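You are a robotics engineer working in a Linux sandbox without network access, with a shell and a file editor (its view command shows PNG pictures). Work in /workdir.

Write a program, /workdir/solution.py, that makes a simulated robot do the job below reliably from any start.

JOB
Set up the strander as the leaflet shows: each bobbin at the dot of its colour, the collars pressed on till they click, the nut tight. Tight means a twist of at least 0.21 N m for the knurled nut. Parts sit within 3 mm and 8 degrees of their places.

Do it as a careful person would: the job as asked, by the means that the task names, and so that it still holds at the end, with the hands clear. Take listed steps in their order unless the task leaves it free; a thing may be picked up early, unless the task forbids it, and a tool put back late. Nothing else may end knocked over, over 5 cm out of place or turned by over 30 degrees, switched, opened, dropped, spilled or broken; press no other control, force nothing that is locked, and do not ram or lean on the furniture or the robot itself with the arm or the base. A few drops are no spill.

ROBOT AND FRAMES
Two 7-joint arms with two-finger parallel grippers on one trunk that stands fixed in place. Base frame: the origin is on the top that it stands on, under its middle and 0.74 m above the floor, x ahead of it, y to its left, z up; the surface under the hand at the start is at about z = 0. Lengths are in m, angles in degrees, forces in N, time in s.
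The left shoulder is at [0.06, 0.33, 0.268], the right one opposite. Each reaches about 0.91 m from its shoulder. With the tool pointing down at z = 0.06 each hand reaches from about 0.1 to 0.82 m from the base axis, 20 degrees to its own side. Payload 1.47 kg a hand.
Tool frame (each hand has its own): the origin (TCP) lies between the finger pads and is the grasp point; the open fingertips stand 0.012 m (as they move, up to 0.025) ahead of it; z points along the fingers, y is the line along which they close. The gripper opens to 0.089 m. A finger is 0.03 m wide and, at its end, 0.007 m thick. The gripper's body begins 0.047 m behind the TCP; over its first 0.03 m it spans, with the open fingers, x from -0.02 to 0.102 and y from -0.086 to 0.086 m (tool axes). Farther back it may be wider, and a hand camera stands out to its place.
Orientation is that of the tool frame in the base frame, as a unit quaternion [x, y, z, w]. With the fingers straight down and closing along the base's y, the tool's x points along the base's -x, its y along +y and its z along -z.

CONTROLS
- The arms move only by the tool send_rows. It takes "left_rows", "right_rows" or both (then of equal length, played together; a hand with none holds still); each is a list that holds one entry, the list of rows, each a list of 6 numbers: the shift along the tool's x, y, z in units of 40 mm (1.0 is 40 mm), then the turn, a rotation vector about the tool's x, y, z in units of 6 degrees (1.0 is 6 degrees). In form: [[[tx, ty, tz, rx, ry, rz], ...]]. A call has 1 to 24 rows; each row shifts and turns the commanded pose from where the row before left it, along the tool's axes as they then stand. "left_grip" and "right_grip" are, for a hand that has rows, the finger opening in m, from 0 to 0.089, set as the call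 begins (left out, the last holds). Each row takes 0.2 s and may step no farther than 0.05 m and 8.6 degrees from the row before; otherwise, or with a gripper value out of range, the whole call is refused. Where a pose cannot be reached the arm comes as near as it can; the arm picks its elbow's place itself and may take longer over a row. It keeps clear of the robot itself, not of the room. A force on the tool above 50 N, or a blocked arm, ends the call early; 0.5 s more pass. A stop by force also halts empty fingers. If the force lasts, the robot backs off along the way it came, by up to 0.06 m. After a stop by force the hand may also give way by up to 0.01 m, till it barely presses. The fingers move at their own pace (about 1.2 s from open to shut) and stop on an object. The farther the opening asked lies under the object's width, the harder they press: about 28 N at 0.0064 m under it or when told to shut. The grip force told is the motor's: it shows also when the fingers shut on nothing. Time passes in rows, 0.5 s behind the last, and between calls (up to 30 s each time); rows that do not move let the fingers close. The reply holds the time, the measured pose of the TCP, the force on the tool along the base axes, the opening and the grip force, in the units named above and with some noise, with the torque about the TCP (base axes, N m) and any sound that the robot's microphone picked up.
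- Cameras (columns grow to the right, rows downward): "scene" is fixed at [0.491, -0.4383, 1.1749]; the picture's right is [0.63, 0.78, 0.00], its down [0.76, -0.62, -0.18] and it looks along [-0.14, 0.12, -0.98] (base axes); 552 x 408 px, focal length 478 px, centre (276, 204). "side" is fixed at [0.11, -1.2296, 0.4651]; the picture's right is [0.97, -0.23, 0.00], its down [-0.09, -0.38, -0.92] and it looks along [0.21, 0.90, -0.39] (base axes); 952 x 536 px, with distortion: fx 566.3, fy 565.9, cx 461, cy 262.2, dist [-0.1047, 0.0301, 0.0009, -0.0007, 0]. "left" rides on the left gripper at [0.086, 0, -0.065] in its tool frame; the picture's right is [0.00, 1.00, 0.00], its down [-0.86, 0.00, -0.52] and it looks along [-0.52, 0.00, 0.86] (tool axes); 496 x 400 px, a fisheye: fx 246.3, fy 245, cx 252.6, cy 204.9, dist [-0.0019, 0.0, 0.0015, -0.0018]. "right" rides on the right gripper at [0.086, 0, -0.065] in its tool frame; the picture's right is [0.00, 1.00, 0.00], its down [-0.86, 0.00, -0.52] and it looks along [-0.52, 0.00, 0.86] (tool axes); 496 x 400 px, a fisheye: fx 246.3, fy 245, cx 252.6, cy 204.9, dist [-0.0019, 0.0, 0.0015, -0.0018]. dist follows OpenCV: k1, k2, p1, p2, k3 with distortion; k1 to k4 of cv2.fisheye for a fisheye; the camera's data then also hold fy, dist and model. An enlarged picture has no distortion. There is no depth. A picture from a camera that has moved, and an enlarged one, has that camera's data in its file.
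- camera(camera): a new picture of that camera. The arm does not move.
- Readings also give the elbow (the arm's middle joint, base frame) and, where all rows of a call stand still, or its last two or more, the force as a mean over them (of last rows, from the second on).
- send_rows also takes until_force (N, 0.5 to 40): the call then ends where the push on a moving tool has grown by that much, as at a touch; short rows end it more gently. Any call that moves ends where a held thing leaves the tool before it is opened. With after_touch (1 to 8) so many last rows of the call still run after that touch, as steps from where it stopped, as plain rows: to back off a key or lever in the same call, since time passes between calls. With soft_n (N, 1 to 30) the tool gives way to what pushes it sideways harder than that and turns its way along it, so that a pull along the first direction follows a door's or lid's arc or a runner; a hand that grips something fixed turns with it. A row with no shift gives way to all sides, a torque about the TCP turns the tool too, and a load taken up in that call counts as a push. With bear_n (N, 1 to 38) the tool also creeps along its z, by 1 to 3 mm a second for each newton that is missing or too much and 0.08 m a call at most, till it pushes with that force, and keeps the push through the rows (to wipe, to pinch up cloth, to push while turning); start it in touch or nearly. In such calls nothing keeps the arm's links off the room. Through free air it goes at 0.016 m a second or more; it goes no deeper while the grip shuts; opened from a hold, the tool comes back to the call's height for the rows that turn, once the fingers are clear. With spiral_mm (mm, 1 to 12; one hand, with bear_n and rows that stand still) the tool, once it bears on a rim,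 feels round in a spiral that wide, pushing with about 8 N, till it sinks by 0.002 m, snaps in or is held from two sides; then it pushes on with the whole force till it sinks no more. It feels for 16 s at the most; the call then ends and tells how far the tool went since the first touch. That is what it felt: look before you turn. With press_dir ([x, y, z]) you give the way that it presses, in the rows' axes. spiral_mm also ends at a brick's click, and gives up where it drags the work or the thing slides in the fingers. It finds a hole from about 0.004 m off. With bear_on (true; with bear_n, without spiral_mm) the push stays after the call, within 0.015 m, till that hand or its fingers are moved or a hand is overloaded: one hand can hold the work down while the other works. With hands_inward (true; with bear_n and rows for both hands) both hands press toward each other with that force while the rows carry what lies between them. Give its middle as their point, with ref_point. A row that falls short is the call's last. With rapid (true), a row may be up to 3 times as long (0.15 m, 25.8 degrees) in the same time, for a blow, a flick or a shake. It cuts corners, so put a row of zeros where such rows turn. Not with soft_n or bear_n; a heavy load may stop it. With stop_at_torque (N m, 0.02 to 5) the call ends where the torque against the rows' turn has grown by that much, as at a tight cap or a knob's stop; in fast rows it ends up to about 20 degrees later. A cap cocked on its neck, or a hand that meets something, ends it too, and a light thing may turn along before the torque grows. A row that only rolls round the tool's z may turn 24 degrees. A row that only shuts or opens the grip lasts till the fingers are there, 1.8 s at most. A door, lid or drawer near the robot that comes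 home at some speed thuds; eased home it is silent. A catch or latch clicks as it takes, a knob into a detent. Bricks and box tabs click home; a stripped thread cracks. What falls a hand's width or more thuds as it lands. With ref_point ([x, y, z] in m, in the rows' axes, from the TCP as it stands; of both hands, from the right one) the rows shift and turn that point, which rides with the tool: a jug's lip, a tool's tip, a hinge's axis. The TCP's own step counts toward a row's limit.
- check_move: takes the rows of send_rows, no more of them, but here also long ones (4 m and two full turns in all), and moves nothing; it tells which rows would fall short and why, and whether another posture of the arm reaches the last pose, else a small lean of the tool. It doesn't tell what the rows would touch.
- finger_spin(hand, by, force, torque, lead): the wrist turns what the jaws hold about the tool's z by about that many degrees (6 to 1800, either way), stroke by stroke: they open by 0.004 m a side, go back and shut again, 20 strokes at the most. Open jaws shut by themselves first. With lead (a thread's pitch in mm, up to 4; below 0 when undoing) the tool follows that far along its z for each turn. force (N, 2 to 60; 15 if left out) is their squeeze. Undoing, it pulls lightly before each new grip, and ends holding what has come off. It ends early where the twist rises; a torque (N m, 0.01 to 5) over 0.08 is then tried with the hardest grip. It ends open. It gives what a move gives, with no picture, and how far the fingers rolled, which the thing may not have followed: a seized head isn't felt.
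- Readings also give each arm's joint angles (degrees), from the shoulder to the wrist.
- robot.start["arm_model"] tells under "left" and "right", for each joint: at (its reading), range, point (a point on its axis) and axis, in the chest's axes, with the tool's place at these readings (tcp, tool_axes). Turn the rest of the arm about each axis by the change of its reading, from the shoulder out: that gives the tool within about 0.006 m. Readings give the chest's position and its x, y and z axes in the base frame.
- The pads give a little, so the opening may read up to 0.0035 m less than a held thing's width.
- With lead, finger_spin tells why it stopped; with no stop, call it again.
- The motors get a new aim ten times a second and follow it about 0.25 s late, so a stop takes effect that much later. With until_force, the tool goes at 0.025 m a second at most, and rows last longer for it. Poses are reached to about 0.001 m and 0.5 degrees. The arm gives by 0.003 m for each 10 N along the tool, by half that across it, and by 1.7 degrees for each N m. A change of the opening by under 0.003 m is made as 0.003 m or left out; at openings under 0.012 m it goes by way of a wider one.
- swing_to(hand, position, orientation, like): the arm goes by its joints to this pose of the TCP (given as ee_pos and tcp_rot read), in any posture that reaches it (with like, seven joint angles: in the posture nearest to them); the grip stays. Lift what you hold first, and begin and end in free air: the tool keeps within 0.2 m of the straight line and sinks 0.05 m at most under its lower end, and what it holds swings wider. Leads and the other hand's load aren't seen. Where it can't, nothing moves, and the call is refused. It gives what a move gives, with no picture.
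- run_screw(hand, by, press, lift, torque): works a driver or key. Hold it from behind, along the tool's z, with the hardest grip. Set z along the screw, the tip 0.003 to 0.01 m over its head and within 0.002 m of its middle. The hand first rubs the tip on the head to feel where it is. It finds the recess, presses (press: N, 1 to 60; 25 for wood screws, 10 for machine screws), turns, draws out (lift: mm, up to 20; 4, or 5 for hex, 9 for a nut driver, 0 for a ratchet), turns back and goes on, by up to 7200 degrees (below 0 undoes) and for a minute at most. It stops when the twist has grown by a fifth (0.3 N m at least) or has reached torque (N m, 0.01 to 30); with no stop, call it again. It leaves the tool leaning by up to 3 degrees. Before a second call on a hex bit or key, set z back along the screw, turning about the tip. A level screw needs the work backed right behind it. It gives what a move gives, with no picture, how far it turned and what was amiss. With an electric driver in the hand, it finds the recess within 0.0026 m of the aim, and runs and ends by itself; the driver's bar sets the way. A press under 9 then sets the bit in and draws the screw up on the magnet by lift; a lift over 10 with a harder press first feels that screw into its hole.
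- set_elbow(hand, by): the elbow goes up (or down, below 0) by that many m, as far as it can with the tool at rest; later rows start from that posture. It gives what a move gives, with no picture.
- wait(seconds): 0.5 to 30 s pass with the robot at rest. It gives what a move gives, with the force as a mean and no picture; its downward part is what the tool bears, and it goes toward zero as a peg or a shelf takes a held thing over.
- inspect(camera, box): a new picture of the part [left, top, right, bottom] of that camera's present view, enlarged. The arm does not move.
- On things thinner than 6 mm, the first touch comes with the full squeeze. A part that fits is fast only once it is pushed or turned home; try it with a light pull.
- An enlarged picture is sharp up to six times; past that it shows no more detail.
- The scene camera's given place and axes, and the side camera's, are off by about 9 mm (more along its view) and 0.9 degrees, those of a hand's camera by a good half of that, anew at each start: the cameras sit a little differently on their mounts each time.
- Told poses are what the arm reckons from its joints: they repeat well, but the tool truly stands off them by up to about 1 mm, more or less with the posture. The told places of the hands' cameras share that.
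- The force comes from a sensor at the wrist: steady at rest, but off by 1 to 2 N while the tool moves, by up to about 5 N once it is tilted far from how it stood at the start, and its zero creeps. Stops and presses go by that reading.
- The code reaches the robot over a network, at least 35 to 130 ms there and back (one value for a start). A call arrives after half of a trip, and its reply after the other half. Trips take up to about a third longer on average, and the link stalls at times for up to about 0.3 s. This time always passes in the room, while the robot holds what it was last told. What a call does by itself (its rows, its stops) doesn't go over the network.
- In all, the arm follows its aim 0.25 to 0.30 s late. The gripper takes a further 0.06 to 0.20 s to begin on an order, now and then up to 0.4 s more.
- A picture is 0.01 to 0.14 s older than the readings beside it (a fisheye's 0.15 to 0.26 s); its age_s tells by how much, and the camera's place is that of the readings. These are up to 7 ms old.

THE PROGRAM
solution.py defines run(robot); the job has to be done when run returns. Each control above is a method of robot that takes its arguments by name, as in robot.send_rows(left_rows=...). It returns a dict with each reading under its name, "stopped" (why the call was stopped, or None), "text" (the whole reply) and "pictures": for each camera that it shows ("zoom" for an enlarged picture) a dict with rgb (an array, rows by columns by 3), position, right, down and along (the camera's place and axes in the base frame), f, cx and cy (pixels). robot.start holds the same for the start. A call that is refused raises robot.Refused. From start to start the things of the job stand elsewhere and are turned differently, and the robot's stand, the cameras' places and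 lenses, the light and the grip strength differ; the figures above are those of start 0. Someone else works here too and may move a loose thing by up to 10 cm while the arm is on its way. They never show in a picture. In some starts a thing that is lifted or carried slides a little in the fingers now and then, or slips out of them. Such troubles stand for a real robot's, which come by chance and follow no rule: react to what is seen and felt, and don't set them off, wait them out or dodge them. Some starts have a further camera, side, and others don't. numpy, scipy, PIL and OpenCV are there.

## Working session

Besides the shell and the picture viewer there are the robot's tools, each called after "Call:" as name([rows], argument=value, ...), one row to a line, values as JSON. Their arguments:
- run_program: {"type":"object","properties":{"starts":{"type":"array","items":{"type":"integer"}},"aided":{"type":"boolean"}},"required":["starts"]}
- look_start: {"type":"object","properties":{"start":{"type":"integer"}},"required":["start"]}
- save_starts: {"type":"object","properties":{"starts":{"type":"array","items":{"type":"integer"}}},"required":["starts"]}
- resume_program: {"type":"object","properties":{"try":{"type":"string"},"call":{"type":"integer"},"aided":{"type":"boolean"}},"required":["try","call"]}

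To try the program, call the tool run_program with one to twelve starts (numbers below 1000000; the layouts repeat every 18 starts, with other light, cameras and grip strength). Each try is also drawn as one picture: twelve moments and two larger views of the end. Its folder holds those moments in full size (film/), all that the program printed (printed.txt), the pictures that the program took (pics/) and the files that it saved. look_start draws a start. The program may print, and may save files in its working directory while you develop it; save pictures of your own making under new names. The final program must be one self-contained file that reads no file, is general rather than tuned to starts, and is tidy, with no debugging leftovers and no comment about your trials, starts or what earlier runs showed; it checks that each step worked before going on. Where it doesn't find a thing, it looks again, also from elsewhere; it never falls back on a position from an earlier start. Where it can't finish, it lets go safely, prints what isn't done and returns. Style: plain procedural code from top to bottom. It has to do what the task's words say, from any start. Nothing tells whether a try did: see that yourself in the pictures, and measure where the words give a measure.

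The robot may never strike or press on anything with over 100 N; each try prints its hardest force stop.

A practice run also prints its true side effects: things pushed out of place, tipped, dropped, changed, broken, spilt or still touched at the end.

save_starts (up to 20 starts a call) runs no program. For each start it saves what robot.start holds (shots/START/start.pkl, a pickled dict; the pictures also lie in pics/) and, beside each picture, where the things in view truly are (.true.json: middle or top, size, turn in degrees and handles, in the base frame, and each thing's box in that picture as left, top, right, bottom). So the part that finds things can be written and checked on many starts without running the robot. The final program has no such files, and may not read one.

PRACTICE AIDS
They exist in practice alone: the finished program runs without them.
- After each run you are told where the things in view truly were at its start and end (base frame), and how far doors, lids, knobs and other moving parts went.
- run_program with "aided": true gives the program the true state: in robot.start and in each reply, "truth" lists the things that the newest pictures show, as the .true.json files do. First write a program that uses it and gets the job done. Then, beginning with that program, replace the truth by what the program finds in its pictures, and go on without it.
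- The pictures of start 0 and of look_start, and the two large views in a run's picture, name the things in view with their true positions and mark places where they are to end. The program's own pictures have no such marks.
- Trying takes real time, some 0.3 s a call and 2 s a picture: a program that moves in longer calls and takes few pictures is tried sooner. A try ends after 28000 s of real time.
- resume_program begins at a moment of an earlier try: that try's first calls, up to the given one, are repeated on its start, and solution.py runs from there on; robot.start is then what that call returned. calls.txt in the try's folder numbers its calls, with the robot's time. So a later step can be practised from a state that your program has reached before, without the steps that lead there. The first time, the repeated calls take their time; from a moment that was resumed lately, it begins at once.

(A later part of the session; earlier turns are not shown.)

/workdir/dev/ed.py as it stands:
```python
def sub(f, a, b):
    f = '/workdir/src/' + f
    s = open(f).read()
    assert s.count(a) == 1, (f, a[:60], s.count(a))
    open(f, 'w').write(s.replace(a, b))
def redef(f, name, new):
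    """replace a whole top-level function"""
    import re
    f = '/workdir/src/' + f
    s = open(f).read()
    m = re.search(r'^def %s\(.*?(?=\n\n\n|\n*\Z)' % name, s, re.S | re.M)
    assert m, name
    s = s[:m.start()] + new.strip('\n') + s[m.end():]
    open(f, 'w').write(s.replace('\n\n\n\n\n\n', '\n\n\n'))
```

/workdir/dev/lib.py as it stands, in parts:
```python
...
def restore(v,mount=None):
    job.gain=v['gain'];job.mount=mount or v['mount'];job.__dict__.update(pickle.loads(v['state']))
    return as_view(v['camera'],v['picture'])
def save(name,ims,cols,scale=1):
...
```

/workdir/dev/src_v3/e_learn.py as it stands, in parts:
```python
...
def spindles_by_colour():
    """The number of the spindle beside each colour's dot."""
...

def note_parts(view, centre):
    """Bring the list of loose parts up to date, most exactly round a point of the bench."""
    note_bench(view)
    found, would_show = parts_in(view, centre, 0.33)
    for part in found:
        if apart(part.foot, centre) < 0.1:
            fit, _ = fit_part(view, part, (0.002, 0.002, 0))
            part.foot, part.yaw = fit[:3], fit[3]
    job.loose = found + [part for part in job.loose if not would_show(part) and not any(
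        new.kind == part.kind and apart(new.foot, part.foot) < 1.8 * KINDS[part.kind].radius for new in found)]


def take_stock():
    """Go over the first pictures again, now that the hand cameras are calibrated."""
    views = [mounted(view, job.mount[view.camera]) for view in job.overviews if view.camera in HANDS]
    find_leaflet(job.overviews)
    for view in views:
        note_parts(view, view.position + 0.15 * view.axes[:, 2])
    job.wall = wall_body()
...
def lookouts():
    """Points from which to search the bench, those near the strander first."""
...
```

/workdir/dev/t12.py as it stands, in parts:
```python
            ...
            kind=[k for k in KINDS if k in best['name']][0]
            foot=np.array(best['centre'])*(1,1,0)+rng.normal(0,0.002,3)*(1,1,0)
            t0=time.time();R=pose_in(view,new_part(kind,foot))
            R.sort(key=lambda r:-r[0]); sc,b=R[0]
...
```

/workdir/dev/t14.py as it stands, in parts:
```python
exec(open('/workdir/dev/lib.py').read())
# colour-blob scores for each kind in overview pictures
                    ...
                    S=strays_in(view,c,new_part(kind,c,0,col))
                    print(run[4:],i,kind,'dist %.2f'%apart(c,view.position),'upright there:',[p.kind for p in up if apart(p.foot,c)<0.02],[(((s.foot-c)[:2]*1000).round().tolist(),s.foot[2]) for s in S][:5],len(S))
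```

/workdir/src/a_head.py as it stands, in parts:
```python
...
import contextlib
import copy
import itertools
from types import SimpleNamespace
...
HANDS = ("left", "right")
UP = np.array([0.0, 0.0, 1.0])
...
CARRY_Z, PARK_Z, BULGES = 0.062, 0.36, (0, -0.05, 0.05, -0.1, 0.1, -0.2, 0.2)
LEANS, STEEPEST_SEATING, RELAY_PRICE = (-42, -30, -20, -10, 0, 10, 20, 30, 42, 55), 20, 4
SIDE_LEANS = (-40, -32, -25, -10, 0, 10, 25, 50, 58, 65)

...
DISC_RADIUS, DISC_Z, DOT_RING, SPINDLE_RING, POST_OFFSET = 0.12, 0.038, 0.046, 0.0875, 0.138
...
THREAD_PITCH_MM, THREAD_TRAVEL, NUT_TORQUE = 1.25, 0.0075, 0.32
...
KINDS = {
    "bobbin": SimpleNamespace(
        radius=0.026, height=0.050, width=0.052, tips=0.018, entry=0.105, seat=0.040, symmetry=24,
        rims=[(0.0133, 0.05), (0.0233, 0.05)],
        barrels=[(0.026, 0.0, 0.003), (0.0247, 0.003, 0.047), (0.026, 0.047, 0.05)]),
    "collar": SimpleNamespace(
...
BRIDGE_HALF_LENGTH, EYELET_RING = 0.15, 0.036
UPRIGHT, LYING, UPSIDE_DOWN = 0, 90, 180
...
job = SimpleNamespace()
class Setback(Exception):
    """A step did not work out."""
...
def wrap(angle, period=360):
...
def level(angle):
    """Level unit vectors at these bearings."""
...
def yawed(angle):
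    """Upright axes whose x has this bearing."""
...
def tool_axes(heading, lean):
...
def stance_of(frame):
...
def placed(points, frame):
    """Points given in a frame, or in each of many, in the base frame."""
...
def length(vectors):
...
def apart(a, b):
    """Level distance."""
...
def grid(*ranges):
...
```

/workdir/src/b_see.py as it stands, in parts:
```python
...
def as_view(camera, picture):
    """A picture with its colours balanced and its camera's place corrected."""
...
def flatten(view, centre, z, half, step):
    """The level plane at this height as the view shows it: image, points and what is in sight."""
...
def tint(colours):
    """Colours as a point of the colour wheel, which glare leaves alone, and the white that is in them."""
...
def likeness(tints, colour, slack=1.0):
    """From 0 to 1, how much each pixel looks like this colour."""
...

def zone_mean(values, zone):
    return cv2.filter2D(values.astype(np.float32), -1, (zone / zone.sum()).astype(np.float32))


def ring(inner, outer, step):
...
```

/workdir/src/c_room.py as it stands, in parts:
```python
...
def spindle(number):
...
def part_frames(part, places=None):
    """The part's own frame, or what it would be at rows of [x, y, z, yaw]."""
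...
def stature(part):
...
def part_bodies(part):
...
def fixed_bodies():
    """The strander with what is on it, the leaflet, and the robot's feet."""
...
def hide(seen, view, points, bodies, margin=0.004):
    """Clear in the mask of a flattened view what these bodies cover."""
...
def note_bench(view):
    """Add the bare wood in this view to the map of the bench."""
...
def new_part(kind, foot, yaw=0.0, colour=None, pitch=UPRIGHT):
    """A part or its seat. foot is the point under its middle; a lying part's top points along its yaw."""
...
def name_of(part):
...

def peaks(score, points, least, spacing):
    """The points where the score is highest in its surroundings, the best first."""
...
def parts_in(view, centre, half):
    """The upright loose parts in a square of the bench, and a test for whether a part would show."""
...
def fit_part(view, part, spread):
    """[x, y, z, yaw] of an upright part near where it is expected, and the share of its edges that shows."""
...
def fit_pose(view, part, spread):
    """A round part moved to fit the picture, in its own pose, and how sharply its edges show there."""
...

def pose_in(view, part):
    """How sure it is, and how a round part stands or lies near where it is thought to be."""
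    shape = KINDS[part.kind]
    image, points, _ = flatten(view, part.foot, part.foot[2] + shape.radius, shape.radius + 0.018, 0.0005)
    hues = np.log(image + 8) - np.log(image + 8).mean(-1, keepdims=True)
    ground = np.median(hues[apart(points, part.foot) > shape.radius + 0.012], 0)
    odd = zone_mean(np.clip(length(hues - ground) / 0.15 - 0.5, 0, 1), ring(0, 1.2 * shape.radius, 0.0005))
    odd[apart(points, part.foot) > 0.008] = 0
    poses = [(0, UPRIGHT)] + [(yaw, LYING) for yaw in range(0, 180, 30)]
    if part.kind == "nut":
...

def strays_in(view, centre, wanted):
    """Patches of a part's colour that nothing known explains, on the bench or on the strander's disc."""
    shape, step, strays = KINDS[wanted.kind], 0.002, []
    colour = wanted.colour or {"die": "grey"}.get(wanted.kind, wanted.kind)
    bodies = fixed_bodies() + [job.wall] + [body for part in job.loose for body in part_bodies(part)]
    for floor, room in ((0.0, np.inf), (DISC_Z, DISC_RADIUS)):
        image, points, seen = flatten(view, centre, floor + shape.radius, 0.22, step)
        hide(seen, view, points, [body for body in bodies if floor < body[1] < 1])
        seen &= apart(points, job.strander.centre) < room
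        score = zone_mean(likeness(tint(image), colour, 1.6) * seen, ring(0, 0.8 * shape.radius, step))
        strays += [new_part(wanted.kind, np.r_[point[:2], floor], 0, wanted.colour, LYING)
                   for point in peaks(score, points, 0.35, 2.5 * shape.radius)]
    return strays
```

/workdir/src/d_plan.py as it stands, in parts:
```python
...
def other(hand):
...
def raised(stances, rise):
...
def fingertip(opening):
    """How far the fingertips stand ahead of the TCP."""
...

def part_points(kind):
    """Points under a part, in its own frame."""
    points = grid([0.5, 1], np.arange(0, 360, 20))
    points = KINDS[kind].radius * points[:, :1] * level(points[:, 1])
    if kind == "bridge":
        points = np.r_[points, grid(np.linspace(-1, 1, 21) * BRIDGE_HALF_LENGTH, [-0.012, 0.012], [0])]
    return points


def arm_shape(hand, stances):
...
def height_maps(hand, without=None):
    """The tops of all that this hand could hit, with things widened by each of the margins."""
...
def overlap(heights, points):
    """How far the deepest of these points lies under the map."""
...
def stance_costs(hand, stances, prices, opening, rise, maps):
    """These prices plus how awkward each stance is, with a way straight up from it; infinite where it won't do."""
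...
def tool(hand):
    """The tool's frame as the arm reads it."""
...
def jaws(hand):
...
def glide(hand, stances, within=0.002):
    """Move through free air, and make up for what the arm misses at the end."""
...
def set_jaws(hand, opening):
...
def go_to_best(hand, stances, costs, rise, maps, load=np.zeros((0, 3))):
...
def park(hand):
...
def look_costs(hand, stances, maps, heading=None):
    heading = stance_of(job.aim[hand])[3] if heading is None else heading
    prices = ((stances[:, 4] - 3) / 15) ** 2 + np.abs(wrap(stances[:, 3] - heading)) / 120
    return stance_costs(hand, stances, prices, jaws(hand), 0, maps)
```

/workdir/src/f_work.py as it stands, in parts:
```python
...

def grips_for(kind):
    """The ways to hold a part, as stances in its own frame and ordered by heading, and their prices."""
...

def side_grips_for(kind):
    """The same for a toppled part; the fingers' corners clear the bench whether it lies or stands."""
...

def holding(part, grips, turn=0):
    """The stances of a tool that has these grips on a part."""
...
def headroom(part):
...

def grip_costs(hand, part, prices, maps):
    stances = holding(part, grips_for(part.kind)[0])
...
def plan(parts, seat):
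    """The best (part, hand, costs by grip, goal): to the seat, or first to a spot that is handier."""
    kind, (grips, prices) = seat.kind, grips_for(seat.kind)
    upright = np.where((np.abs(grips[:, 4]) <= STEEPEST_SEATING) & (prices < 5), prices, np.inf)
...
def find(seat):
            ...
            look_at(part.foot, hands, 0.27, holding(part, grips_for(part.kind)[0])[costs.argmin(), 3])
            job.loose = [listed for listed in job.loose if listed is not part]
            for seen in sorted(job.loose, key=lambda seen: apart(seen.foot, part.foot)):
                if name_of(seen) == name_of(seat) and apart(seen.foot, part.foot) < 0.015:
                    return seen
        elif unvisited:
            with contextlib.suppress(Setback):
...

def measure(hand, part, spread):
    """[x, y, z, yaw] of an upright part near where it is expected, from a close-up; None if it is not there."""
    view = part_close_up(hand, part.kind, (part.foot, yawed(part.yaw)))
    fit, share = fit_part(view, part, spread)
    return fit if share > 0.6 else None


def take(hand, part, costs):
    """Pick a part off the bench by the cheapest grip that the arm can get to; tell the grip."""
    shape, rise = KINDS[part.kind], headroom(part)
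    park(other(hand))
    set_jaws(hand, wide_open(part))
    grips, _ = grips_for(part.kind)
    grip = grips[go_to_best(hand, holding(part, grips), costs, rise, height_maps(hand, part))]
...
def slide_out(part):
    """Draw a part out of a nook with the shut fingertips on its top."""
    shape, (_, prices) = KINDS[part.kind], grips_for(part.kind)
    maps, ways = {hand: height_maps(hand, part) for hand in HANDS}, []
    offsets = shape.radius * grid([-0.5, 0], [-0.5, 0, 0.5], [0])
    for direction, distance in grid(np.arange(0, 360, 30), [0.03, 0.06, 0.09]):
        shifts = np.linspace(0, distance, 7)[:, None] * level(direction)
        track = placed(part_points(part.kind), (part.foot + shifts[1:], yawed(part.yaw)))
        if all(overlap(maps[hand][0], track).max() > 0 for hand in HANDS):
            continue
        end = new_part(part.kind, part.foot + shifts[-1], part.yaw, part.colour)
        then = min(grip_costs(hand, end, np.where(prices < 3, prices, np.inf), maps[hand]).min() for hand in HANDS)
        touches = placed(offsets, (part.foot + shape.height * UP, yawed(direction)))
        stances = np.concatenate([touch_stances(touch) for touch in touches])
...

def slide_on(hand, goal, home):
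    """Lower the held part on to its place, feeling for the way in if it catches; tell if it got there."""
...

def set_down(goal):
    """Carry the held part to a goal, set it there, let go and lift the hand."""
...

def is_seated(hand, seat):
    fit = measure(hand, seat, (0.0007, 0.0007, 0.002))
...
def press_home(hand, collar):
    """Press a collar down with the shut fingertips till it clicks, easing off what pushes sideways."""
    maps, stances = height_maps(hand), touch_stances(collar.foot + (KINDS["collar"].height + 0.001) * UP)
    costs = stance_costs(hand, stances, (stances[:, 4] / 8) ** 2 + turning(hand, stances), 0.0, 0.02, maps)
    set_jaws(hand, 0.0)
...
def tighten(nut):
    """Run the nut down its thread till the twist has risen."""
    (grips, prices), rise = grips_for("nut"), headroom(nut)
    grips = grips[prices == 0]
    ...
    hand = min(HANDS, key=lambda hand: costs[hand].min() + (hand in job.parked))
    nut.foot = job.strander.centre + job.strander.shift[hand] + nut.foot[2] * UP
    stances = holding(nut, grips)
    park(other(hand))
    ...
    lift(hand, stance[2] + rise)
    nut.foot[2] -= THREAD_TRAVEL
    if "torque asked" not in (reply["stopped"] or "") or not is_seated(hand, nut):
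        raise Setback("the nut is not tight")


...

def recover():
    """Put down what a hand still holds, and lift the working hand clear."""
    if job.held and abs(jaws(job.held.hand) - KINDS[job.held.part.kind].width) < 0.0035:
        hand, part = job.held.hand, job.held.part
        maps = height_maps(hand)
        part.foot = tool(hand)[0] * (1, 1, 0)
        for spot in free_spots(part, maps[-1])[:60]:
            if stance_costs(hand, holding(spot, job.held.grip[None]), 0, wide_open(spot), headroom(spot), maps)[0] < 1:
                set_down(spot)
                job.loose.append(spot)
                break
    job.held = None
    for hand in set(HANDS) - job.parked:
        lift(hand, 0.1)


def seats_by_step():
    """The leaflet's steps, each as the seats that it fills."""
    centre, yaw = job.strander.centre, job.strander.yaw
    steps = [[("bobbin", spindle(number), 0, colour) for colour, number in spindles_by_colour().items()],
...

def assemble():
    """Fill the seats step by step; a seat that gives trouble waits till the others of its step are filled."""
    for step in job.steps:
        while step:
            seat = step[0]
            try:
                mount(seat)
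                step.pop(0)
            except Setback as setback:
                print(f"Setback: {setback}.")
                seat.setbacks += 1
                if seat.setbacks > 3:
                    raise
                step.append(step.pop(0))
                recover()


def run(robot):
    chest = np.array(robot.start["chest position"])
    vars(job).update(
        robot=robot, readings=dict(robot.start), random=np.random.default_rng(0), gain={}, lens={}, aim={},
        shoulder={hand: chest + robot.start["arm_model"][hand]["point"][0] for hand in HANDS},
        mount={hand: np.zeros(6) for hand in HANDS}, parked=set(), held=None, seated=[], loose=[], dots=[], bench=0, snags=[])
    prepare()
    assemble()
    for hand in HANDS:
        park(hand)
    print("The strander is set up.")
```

```bash
cd /workdir && python3 - <<'EOF'
exec(open('/workdir/dev/ed.py').read())
redef('c_room.py','pose_in','''
def pose_in(view, part):
    """How sure it is, and how a round part stands or lies near where it is thought to be."""
    poses = [(0, UPRIGHT)] + [(yaw, LYING) for yaw in range(0, 180, 30)]
    if part.kind == "nut":
        poses += [(yaw + 180, pitch or UPSIDE_DOWN) for yaw, pitch in poses]
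    rough = [fit_pose(view, new_part(part.kind, part.foot, yaw, part.colour, pitch), 0.0025) for yaw, pitch in poses]
    return max((fit_pose(view, guess, 0.0006) for _, guess in rough), key=lambda fit: fit[0])
''')
redef('c_room.py','strays_in','''
def strays_in(view, centre, wanted):
    """Patches of a part's colour that nothing known explains, on the bench or on the strander's disc."""
    shape, step, strays = KINDS[wanted.kind], 0.002, []
    colour, patch = wanted.colour or {"die": "grey"}.get(wanted.kind, wanted.kind), ring(0, shape.radius, step)
    bodies = fixed_bodies() + [job.wall] + [body for part in job.loose for body in part_bodies(part)]
    for floor, room in ((0.0, np.inf), (DISC_Z, DISC_RADIUS)):
        image, points, seen = flatten(view, centre, floor + shape.radius, 0.22, step)
        hide(seen, view, points, [body for body in bodies if floor < body[1] < 1])
        seen &= apart(points, job.strander.centre) < room
        if seen.any():
            odd = oddness(image, seen, 3 * len(patch))
            score = zone_mean(odd, patch) * np.clip(zone_mean(odd * likeness(tint(image), colour, 2), patch) / 0.2, 0, 1)
            strays += [new_part(wanted.kind, np.r_[point[:2], floor], 0, wanted.colour, LYING)
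                       for point in peaks(score, points, 0.45, 2.5 * shape.radius)]
    return strays
''')
sub('b_see.py','''def zone_mean(''','''def oddness(image, seen, window):
    """From 0 to 1, how much each pixel's hue stands out from the ground round it, be that in light or in shade."""
    hues = np.log(image + 8)
    hues = np.uint8(np.clip(128 + 100 * (hues - hues.mean(-1, keepdims=True)), 0, 255))
    hues[~seen] = np.median(hues[seen], 0)
    return np.clip(length(np.float32(hues) - cv2.medianBlur(hues, window)) / 15 - 0.5, 0, 1) * seen


def zone_mean(''')
s=open('/workdir/dev/lib.py').read()
s=s.replace("    return as_view(v['camera'],v['picture'])","    for p in (job.seated or [])+(job.loose or []): p.pitch=getattr(p,'pitch',0)\n    return as_view(v['camera'],v['picture'])")
open('/workdir/dev/lib.py','w').write(s)
EOF
sed -i 's/round().tolist(),s.foot\[2\])/round().astype(int).tolist(),float(s.foot[2]))/' dev/t14.py
python3 dev/t14.py 020_start5 020_start12 019_start0 2>&1 | cut -c1-200 | head -40; sed -i 's/rng.normal(0,0.002,3)/rng.normal(0,0.003,3)/; s/R=pose_in(view,new_part(kind,foot))/R=[pose_in(view,new_part(kind,foot))]/; s/o=\[r for r in R if.*/o=R[0]/' dev/t12.py; python3 dev/t12.py 020_start5 020_start12 | cut -d'|' -f1
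```

```text
start5 19 die dist 0.06 upright there: [] [([-2, 0], 0.0), ([42, -156], 0.0)] 2
start5 28 nut dist 0.07 upright there: [] [([2, 0], 0.0)] 1
start5 35 nut dist 0.09 upright there: [] [([2, 0], 0.0)] 1
start5 43 collar dist 0.07 upright there: [] [([-190, 30], 0.0), ([0, 0], 0.0), ([-214, 48], 0.0)] 3
start12 19 die dist 0.07 upright there: [] [([0, 2], 0.0), ([122, 166], 0.0)] 2
start12 34 nut dist 0.07 upright there: [] [([0, 0], 0.0), ([86, 178], 0.038), ([124, 108], 0.038), ([190, 146], 0.038), ([202, 112], 0.038)] 5
start12 44 bobbin dist 0.07 upright there: [] [([0, 2], 0.0)] 1
start12 44 nut dist 0.23 upright there: [] [([-2, -6], 0.0)] 1
start0 91 die dist 0.12 upright there: [] [([2, 2], 0.0)] 1
start0 95 die dist 0.17 upright there: [] [([-2, -4], 0.0)] 1
start0 96 die dist 0.37 upright there: [] [([2, 8], 0.0), ([-68, 10], 0.0), ([176, -58], 0.0)] 3
start0 105 die dist 0.16 upright there: [] [([2, 4], 0.0)] 1
start0 106 die dist 0.32 upright there: [] [([4, 4], 0.0)] 1
start0 109 die dist 0.11 upright there: [] [([0, -2], 0.0)] 1
start0 119 die dist 0.16 upright there: [] [([2, 4], 0.0)] 1
start0 120 die dist 0.32 upright there: [] [([6, 4], 0.0)] 1
start0 123 die dist 0.11 upright there: [] [([0, -2], 0.0)] 1
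start5 20 die 90 -> 90 44 [1.7 1.4] sc 0.48 
start5 21 die 90 -> 90 135 [ 0.2 -0. ] sc 0.69 
start5 22 die 90 -> 90 43 [3.8 2.2] sc 0.31 
start5 23 die 90 -> 90 45 [-0.1  3. ] sc 0.34 
start5 29 nut 90 -> 90 0 [ 0.8 -0. ] sc 0.74 
start5 30 nut 90 -> 90 0 [0.7 0.4] sc 0.64 
start5 31 nut 90 -> 90 -0 [1.1 0.9] sc 0.62 
start5 44 collar 90 -> 90 45 [-0.6  0. ] sc 0.75 
start5 45 collar 90 -> 90 44 [-3.4 -3.1] sc 0.42 
start5 46 collar 90 -> 90 45 [-1.1 -0.2] sc 0.71 
start5 47 collar 90 -> 90 45 [-0.1 -0.3] sc 0.76 
start12 20 die 90 -> 90 47 [1.3 2.7] sc 0.48 
start12 21 die 90 -> 90 135 [0.5 0.5] sc 0.64 
start12 22 die 90 -> 90 135 [0.2 0.8] sc 0.67 
start12 23 die 90 -> 90 45 [ 0.  -1.5] sc 0.41 
start12 27 die 180 -> 0 0 [-0.1  0.6] sc 0.82 
start12 28 die 180 -> 0 0 [-0.3  0.8] sc 0.72 
start12 29 die 180 -> 0 0 [-0.1  1. ] sc 0.73 
start12 30 die 180 -> 0 0 [-0.2  0.6] sc 0.98 
start12 35 nut 90 -> 90 315 [-0.2 -0.3] sc 0.75 
start12 36 nut 90 -> 90 315 [0.1 0.1] sc 0.63 
start12 37 nut 90 -> 90 315 [-0.3  0.2] sc 0.58 
start12 38 nut 90 -> 90 315 [-0.2 -0.1] sc 0.62 
start12 45 bobbin 90 -> 90 90 [-0.7 -0.2] sc 0.79 
start12 46 bobbin 90 -> 90 90 [-0.4 -0.4] sc 0.77 
start12 47 bobbin 90 -> 90 90 [-0.8  0.7] sc 0.77 
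start12 48 bobbin 90 -> 90 90 [-0.8  0.2] sc 0.73 
```

```bash
cd /workdir && python3 - <<'EOF'
exec(open('/workdir/dev/ed.py').read())
redef('c_room.py','pose_in','''
def pose_in(view, part):
    """How sure it is, and how a round part stands or lies near where it is thought to be."""
    radius, step = KINDS[part.kind].radius, 0.001
    image, points, _ = flatten(view, part.foot, part.foot[2] + radius, radius + 0.018, step)
    odd = zone_mean(oddness(image, np.ones(image.shape[:2], bool), 255), ring(0, 1.2 * radius, step))
    odd[apart(points, part.foot) > 0.009] = -1
    middle = np.r_[points[odd >= odd.max() - 0.02].mean(0)[:2], part.foot[2]]
    poses = [(0, UPRIGHT)] + [(yaw, LYING) for yaw in range(0, 180, 30)]
    if part.kind == "nut":
        poses += [(yaw + 180, pitch or UPSIDE_DOWN) for yaw, pitch in poses]
    rough = [fit_pose(view, new_part(part.kind, foot, yaw, part.colour, pitch), 0.002)
             for foot in (part.foot, middle) for yaw, pitch in poses]
    return max((fit_pose(view, guess, 0.0006) for _, guess in rough), key=lambda fit: fit[0])
''')
sub('c_room.py','''def peaks(''','''def is_round(part):
    return KINDS[part.kind].symmetry == 24


def same_place(part, another):
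    return part.kind == another.kind and apart(part.foot, another.foot) < 1.8 * KINDS[part.kind].radius


def peaks(''')
redef('e_learn.py','note_parts','''
def note_parts(view, centre):
    """Bring the list of loose parts up to date, most exactly round a point of the bench."""
    note_bench(view)
    found, would_show = parts_in(view, centre, 0.33)
    toppled = [part for part in job.loose if part.pitch]
    found = [part for part in found if not any(same_place(part, lying) for lying in toppled)]
    for part in found:
        if apart(part.foot, centre) < 0.1:
            fit, _ = fit_part(view, part, (0.002, 0.002, 0))
            part.foot, part.yaw = fit[:3], fit[3]
    job.loose = found + [part for part in job.loose if part.pitch or not (
        would_show(part) or any(same_place(part, new) for new in found))]


def strike_off(part):
    job.loose = [listed for listed in job.loose if listed is not part]
''')
redef('e_learn.py','look_at','''
def hover(point, hands, distance, heading=None, slant=15):
    """Aim the camera of the hand that can do it best down at a point; tell which hand."""
    options = []
    for hand in hands:
        maps = height_maps(hand)
        stances = np.r_[look_stances(point, distance, slant), look_stances(point, distance + 0.08, slant)]
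        costs = look_costs(hand, stances, maps, heading) + (hand in job.parked) + np.repeat([0, 1], len(stances) // 2)
        options.append((costs.min(), hand, stances, costs, maps))
    _, hand, stances, costs, maps = min(options, key=lambda option: option[0])
    park(other(hand))
    go_to_best(hand, stances, costs, 0, maps)
    return hand


def look_at(point, hands, distance, heading=None):
    view = take_picture(hover(point, hands, distance, heading))
    note_parts(view, point)
    return view


def examine(part):
    """List how a round part stands or lies, looking from as many sides as it takes; None if that stays unclear."""
    middle, radius = part.foot + KINDS[part.kind].radius * UP, KINDS[part.kind].radius + 0.022
    for turn in (0, 75, 135, 210):
        hand = hover(middle, HANDS, 0.22, part.yaw + turn, 30)
        sureness, seen = pose_in(close_up(hand, middle, radius), part)
        if sureness > 0.55:
            job.loose = [listed for listed in job.loose if not same_place(listed, seen)] + [seen]
            return seen
        if sureness < 0.25:
            break
    return None


def search(wanted, point):
    """Look round a point of the bench for a part, also for one that has fallen over."""
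    view = look_at(point, HANDS, 0.34, 137 * wanted.setbacks if wanted.setbacks else None)
    strays = strays_in(view, point, wanted) if is_round(wanted) else []
    for stray in sorted(strays, key=lambda stray: apart(stray.foot, point))[:3]:
        if examine(stray):
            return
''')
sub('d_plan.py','np.abs(wrap(stances[:, 3] - heading)) / 120','np.abs(wrap(stances[:, 3] - heading)) / 100')
redef('d_plan.py','part_points','''
def part_points(kind):
    """Points on a part's two ends, in its own frame."""
    points = grid([0.5, 1], np.arange(0, 360, 20))
    points = KINDS[kind].radius * points[:, :1] * level(points[:, 1])
    if kind == "bridge":
        points = np.r_[points, grid(np.linspace(-1, 1, 21) * BRIDGE_HALF_LENGTH, [-0.012, 0.012], [0])]
    return np.r_[points, points + KINDS[kind].height * UP]
''')

# ---- work
redef('f_work.py','grips_for','''
def upright_grips(kind):
    """The ways to hold a standing part, as stances in its own frame and ordered by heading, and their prices."""
    shape = KINDS[kind]
    heading, lean, on_pad = grid(np.arange(0, 360, 15), LEANS, [-0.011, -0.006, 0, 0.006, 0.011]).T
    height = shape.tips + (0.015 + on_pad * np.sign(lean)) * np.abs(np.sin(np.radians(lean)))
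    anchor = np.column_stack([on_pad, 0 * lean, np.full(len(lean), fingertip(shape.width))])
    position = np.outer(height, UP) - np.einsum("nij,nj->ni", tool_axes(heading, lean), anchor)
    prices = (lean / 15) ** 2 + (on_pad / 0.007) ** 4 + (150 * (height - shape.tips)) ** 2
    if kind == "bridge":
        off_line = np.abs(wrap(heading, 180))
        prices = np.where((off_line <= 15) & (lean >= -30), prices + off_line / 15, np.inf)
    return np.column_stack([position, heading, lean]), np.where(height < shape.height - 0.005, prices, np.inf)
''')
sub('f_work.py','def side_grips_for(kind):','def side_grips(kind):')
sub('f_work.py','''def holding(part''','''def grips_for(part):
    return side_grips(part.kind) if part.pitch else upright_grips(part.kind)


def holding(part''')
redef('f_work.py','grip_costs','''
def grip_costs(hand, part, prices, maps, grips=None):
    stances = holding(part, grips_for(part)[0] if grips is None else grips)
    return stance_costs(hand, stances, prices, wide_open(part), headroom(part), maps)
''')
sub('f_work.py','kind, (grips, prices) = seat.kind, grips_for(seat.kind)','kind, (grips, prices) = seat.kind, grips_for(seat)')
redef('f_work.py','find','''
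def plan_righting(part):
    """The like for a toppled part: to a spot with a quarter turn toward upright, or first to one where that can be."""
    (grips, prices), maps = grips_for(part), {hand: height_maps(hand, part) for hand in HANDS}
    turns = range(0, 360, 30) if part.pitch == UPSIDE_DOWN else [0] if part.kind == "nut" else [0, 180]
    twins = [new_part(part.kind, part.foot, part.yaw + turn, part.colour, part.pitch) for turn in turns]
    takes = [(twin, hand, grip_costs(hand, twin, prices + job.random.random(len(prices)), maps[hand]))
             for twin, hand in itertools.product(twins, HANDS)]
    erecting = np.where(np.abs(grips[:, 4]) <= max(SIDE_LEANS), RELAY_PRICE, np.inf)
    best = (part, HANDS[0], np.full(len(grips), np.inf), None)
    for spot in free_spots(part, maps[min(takes, key=lambda take: take[2].min())[1]][-1])[:90:3]:
        for pitch, yaw in itertools.product({part.pitch - LYING, LYING}, range(0, 360, 30)):
            goal = new_part(part.kind, spot.foot, yaw, part.colour, pitch)
            putting = {hand: grip_costs(hand, goal, 4 * apart(goal.foot, part.foot), maps[hand], grips) for hand in HANDS}
            onward = min((costs + erecting).min() for costs in putting.values()) if pitch else 0
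            ways = [(twin, hand, costs + putting[hand] + onward, goal) for twin, hand, costs in takes]
            best = min([best, *ways], key=lambda way: way[2].min())
    part.yaw = best[0].yaw
    return part, *best[1:]


def find(seat):
    """A loose part for this seat, just seen from above; one that has fallen comes first."""
    unvisited = list(lookouts())
    for _ in range(len(unvisited) + 10):
        known = [part for part in job.loose if name_of(part) == name_of(seat)]
        fallen = [part for part in known if part.pitch or part.foot[2] > 0]
        if fallen:
            part, seen = fallen[0], examine(fallen[0])
        elif known:
            part, hand, costs, _ = plan(known, seat)
            hands = [hand] if np.isfinite(costs.min()) else HANDS
            look_at(part.foot, hands, 0.27, holding(part, grips_for(part)[0])[costs.argmin(), 3])
            seen = next((new for new in job.loose if new is not part and name_of(new) == name_of(seat)
                         and apart(new.foot, part.foot) < 0.015), None)
            if seen and seat.setbacks and is_round(seen):
                seen = examine(seen) or seen
        elif unvisited:
            with contextlib.suppress(Setback):
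                search(seat, unvisited.pop(0))
            continue
        else:
            break
        strike_off(part)
        if seen:
            return seen
        unvisited.insert(0, part.foot)
    raise Setback(f"the {name_of(seat)} is not to be found")
''')
redef('f_work.py','measure','''
def measure(hand, part, spread):
    """[x, y, z, yaw] of a part near where it is expected, from a close-up; None if it is not there."""
    view = part_close_up(hand, part.kind, part_frames(part))
    if part.pitch:
        sureness, seen = fit_pose(view, part, 0.0006)
        return np.r_[seen.foot, seen.yaw] if sureness > 0.2 else None
    fit, share = fit_part(view, part, spread)
    return fit if share > 0.6 else None
''')
sub('f_work.py','grips, _ = grips_for(part.kind)','grips, _ = grips_for(part)')
sub('f_work.py','''    job.loose = [listed for listed in job.loose if listed is not part]
    position, axes = tool(hand)
    centred = part.foot + axes[:, 1] * ((position - part.foot) @ axes[:, 1]) * (1, 1, 0)
    job.held = SimpleNamespace(hand=hand, part=part, grip=grip_on((centred, yawed(part.yaw)), hand))
''','''    strike_off(part)
    position, axes = tool(hand)
    part.foot = part.foot + axes[:, 1] * ((position - part.foot) @ axes[:, 1]) * (1, 1, 0)
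    job.held = SimpleNamespace(hand=hand, part=part, grip=grip_on(part_frames(part), hand))
''')
sub('f_work.py','shape, (_, prices) = KINDS[part.kind], grips_for(part.kind)','shape, (_, prices) = KINDS[part.kind], grips_for(part)')
sub('f_work.py','''        track = placed(part_points(part.kind), (part.foot + shifts[1:], yawed(part.yaw)))
''','''        track = placed(part_points(part.kind), part_frames(part)) + shifts[1:, None]
''')
sub('f_work.py','end = new_part(part.kind, part.foot + shifts[-1], part.yaw, part.colour)','end = new_part(part.kind, part.foot + shifts[-1], part.yaw, part.colour, part.pitch)')
sub('f_work.py','touches = placed(offsets, (part.foot + shape.height * UP, yawed(direction)))','touches = placed(offsets, (part.foot + stature(part) * UP, yawed(direction)))')
sub('f_work.py','''    offsets = shape.radius * grid([-0.5, 0], [-0.5, 0, 0.5], [0])
''','''    offsets = shape.radius * grid([-0.5, 0], [-0.5, 0, 0.5], [0]) * (part.pitch != LYING)
''')
sub('f_work.py','''        if all(overlap(maps[hand][0], track).max() > 0 for hand in HANDS):''','''        if all(overlap(maps[hand][0], track).max() > 0.001 for hand in HANDS):''')
redef('f_work.py','slide_on','''
def slide_on(hand, seat, home):
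    """Lower the held part on to its seat, feeling for the way in if it catches; tell if it got there."""
    travel = KINDS[seat.kind].entry - KINDS[seat.kind].seat
    glide(hand, [raised(home, 0.005 + travel)], 0.0005)
    left = lower(hand, home)
    if left > travel - 0.004:
        bear_down(hand, 8, spiral_mm=4)
        left = lower(hand, home)
    if 0.004 < left < travel - 0.004:
        left = lower(hand, home, 10)
    return left < 0.004
''')
redef('f_work.py','set_down','''
def carry(goal):
    """Bring the held part over a goal, turned as suits the arm."""
    hand, grip, maps = job.held.hand, job.held.grip, height_maps(job.held.hand)
    turns = np.zeros(1) if goal.pitch else np.arange(0, 360, 360 / KINDS[goal.kind].symmetry)
    stances = np.array([holding(goal, grip, turn) for turn in turns])
    costs = stance_costs(hand, stances, turning(hand, stances), wide_open(goal), headroom(goal), maps)
    load = (part_points(goal.kind) - 0.01 * UP - grip[:3]) @ tool_axes(grip[3], grip[4])
    goal.yaw += turns[go_to_best(hand, stances, costs, headroom(goal), maps, load)]


def release(goal):
    hand, home = job.held.hand, holding(goal, job.held.grip)
    set_jaws(hand, wide_open(goal))
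    job.held = None
    lift(hand, home[2] + headroom(goal))


def set_down(spot):
    """Set the held part down on the bench."""
    carry(spot)
    hand, home = job.held.hand, holding(spot, job.held.grip)
    glide(hand, [raised(home, 0.02)])
    if lower(hand, home) > 0.015:
        raise Setback(f"something is in the way of the {name_of(spot)}")
    job.loose.append(spot)
    release(spot)


def put_on(seat):
    """Put the held part on its seat."""
    hand = job.held.hand
    seat.foot = seat.place + job.strander.shift[hand]
    carry(seat)
    for _ in range(3):
        check_grip()
        home = holding(seat, job.held.grip)
        glide(hand, [raised(home, headroom(seat))])
        if slide_on(hand, seat, home):
            return release(seat)
        lift(hand, home[2] + headroom(seat))
    raise Setback(f"the {name_of(seat)} does not go on")
''')
redef('f_work.py','is_seated','''
def is_seated(hand, seat, sunk=0.0):
    """Whether a close-up shows the part on its seat, or so far under it."""
    part = new_part(seat.kind, seat.place + job.strander.shift[hand] - sunk * UP, seat.yaw)
    fit = measure(hand, part, (0.0007, 0.0007, 0.002))
    return fit is not None and apart(fit, part.foot) < 0.0025 and abs(fit[2] - part.foot[2]) < 0.0025
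''')
sub('f_work.py','''    maps, stances = height_maps(hand), touch_stances(collar.foot + (KINDS["collar"].height + 0.001) * UP)
''','''    top = collar.place + job.strander.shift[hand] + (KINDS["collar"].height + 0.001) * UP
    maps, stances = height_maps(hand), touch_stances(top)
''')
sub('f_work.py','(grips, prices), rise = grips_for("nut"), headroom(nut)','(grips, prices), rise = grips_for(nut), headroom(nut)')
sub('f_work.py','''    nut.foot = job.strander.centre + job.strander.shift[hand] + nut.foot[2] * UP
''','''    nut.foot = nut.place + job.strander.shift[hand]
''')
sub('f_work.py','''    nut.foot[2] -= THREAD_TRAVEL
    if "torque asked" not in (reply["stopped"] or "") or not is_seated(hand, nut):
        raise Setback("the nut is not tight")
''','''    if "torque asked" not in (reply["stopped"] or "") or not is_seated(hand, nut, THREAD_TRAVEL):
        raise Setback("the nut is not tight")
    nut.foot[2] -= THREAD_TRAVEL
''')
redef('f_work.py','mount','''
def fill(seat):
    """Bring a part to its seat, by way of other spots if need be, unless it is there already; tell which hand saw it."""
    if seat.setbacks:
        hand = hover(seat.place, HANDS, 0.24, slant=30)
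        depths = np.linspace(0, THREAD_TRAVEL, 3) if seat.kind == "nut" else [0.0]
        if any(is_seated(hand, seat, sunk) for sunk in depths):
            return hand
    for _ in range(6):
        part = find(seat)
        part, hand, costs, goal = plan_righting(part) if part.pitch else plan([part], seat)
        if not np.isfinite(costs.min()):
            slide_out(part)
            continue
        take(hand, part, costs)
        if goal is not seat:
            set_down(goal)
            continue
        put_on(seat)
        if not is_seated(hand, seat):
            raise Setback(f"the {name_of(seat)} is not on its seat")
        return hand
    raise Setback(f"the {name_of(seat)} does not come within reach")


def mount(seat):
    hand = fill(seat)
    if seat.kind == "collar":
        press_home(hand, seat)
    if seat.kind == "nut":
        tighten(seat)
    job.seated.append(seat)
''')
redef('f_work.py','recover','''
def recover():
    """Put down what a hand still holds, or look where it has fallen."""
    if not job.held:
        return
    hand, part, grip = job.held.hand, job.held.part, job.held.grip
    part.foot = tool(hand)[0] * (1, 1, 0)
    if abs(jaws(hand) - KINDS[part.kind].width) > 0.0035:
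        job.held = None
        set_jaws(hand, wide_open(part))
        return search(part, part.foot)
    maps, spots = height_maps(hand), []
    for spot, yaw in itertools.product(free_spots(part, maps[-1])[:60], range(0, 360, 60)):
        spot = new_part(part.kind, spot.foot, spot.yaw + yaw * is_round(part), part.colour, part.pitch)
        spots.append((grip_costs(hand, spot, job.random.random() + 4 * apart(spot.foot, part.foot), maps, grip[None])[0], spot))
    if not spots:
        raise Setback(f"there is no room to put the {name_of(part)} down")
    set_down(min(spots, key=lambda spot: spot[0])[1])
''')
redef('f_work.py','seats_by_step','''
def new_seat(kind, place, yaw=0.0, colour=None):
    seat = new_part(kind, place + KINDS[kind].seat * UP, yaw, colour)
    seat.place = seat.foot.copy()
    return seat


def seats_by_step():
    """The leaflet's steps, each as the seats that it fills."""
    centre, yaw = job.strander.centre, job.strander.yaw
    return [[new_seat("bobbin", spindle(number), colour=colour) for colour, number in spindles_by_colour().items()],
            [new_seat("collar", spindle(number)) for number in range(6)],
            [new_seat("plate", centre, yaw + 30)], [new_seat("nut", centre)],
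            [new_seat("bridge", centre, yaw)], [new_seat("die", centre)]]
''')
redef('f_work.py','assemble','''
def assemble():
    """Fill the seats step by step; a seat that keeps giving trouble waits till the others of its step are filled."""
    for step in job.steps:
        while step:
            seat = step[0]
            try:
                recover()
                mount(seat)
                step.pop(0)
            except job.mishaps as mishap:
                seat.setbacks += 1
                if seat.setbacks > MOST_SETBACKS:
                    raise
                print(f"Trying again: {mishap}.")
                if seat.setbacks % 2 == 0:
                    step.append(step.pop(0))


def withdraw():
    """Let go of what is still held, low over something that bears it, and take the hands away."""
    with contextlib.suppress(*job.mishaps):
        recover()
    if job.held:
        hand, stance = job.held.hand, stance_of(job.aim[job.held.hand])
        lower(hand, raised(stance, -stance[2]))
        set_jaws(hand, wide_open(job.held.part))
        job.held = None
    for hand in sorted(job.aim, key=lambda hand: hand in job.parked):
        try:
            park(hand)
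        except job.mishaps:
            with contextlib.suppress(*job.mishaps):
                lift(hand, PARK_Z)
''')
redef('f_work.py','run','''
def run(robot):
    chest = np.array(robot.start["chest position"])
    vars(job).update(
        robot=robot, mishaps=(Setback, robot.Refused), readings=dict(robot.start), random=np.random.default_rng(0),
        shoulder={hand: chest + robot.start["arm_model"][hand]["point"][0] for hand in HANDS},
        mount={hand: np.zeros(6) for hand in HANDS}, gain={}, lens={}, aim={}, parked=set(), snags=[],
        bench=0, wall=None, dots=[], loose=[], seated=[], held=None, steps=None)
    try:
        prepare()
        assemble()
        print("The strander is set up.")
    except job.mishaps as mishap:
        undone = [name_of(seat) for step in job.steps for seat in step] if job.steps else ["all of the job"]
        print(f"Giving up: {mishap}. Not done: {', '.join(undone)}.")
    if job.wall:
        withdraw()
''')
sub('a_head.py','SIDE_LEANS =','MOST_SETBACKS = 5\nSIDE_LEANS =')
sub('a_head.py','import copy\n','')
EOF
grep -n "grips_for\|set_down\|copy\." src/*.py | cut -c1-140
```

```text
src/f_work.py:30:def grips_for(part):
src/f_work.py:65:    stances = holding(part, grips_for(part)[0] if grips is None else grips)
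src/f_work.py:90:    kind, (grips, prices) = seat.kind, grips_for(seat)
src/f_work.py:116:    (grips, prices), maps = grips_for(part), {hand: height_maps(hand, part) for hand in HANDS}
src/f_work.py:145:            look_at(part.foot, hands, 0.27, holding(part, grips_for(part)[0])[costs.argmin(), 3])
src/f_work.py:185:    grips, _ = grips_for(part)
src/f_work.py:218:    shape, (_, prices) = KINDS[part.kind], grips_for(part)
src/f_work.py:322:def set_down(spot):
src/f_work.py:389:    (grips, prices), rise = grips_for(nut), headroom(nut)
src/f_work.py:426:            set_down(goal)
src/f_work.py:460:    set_down(min(spots, key=lambda spot: spot[0])[1])
```

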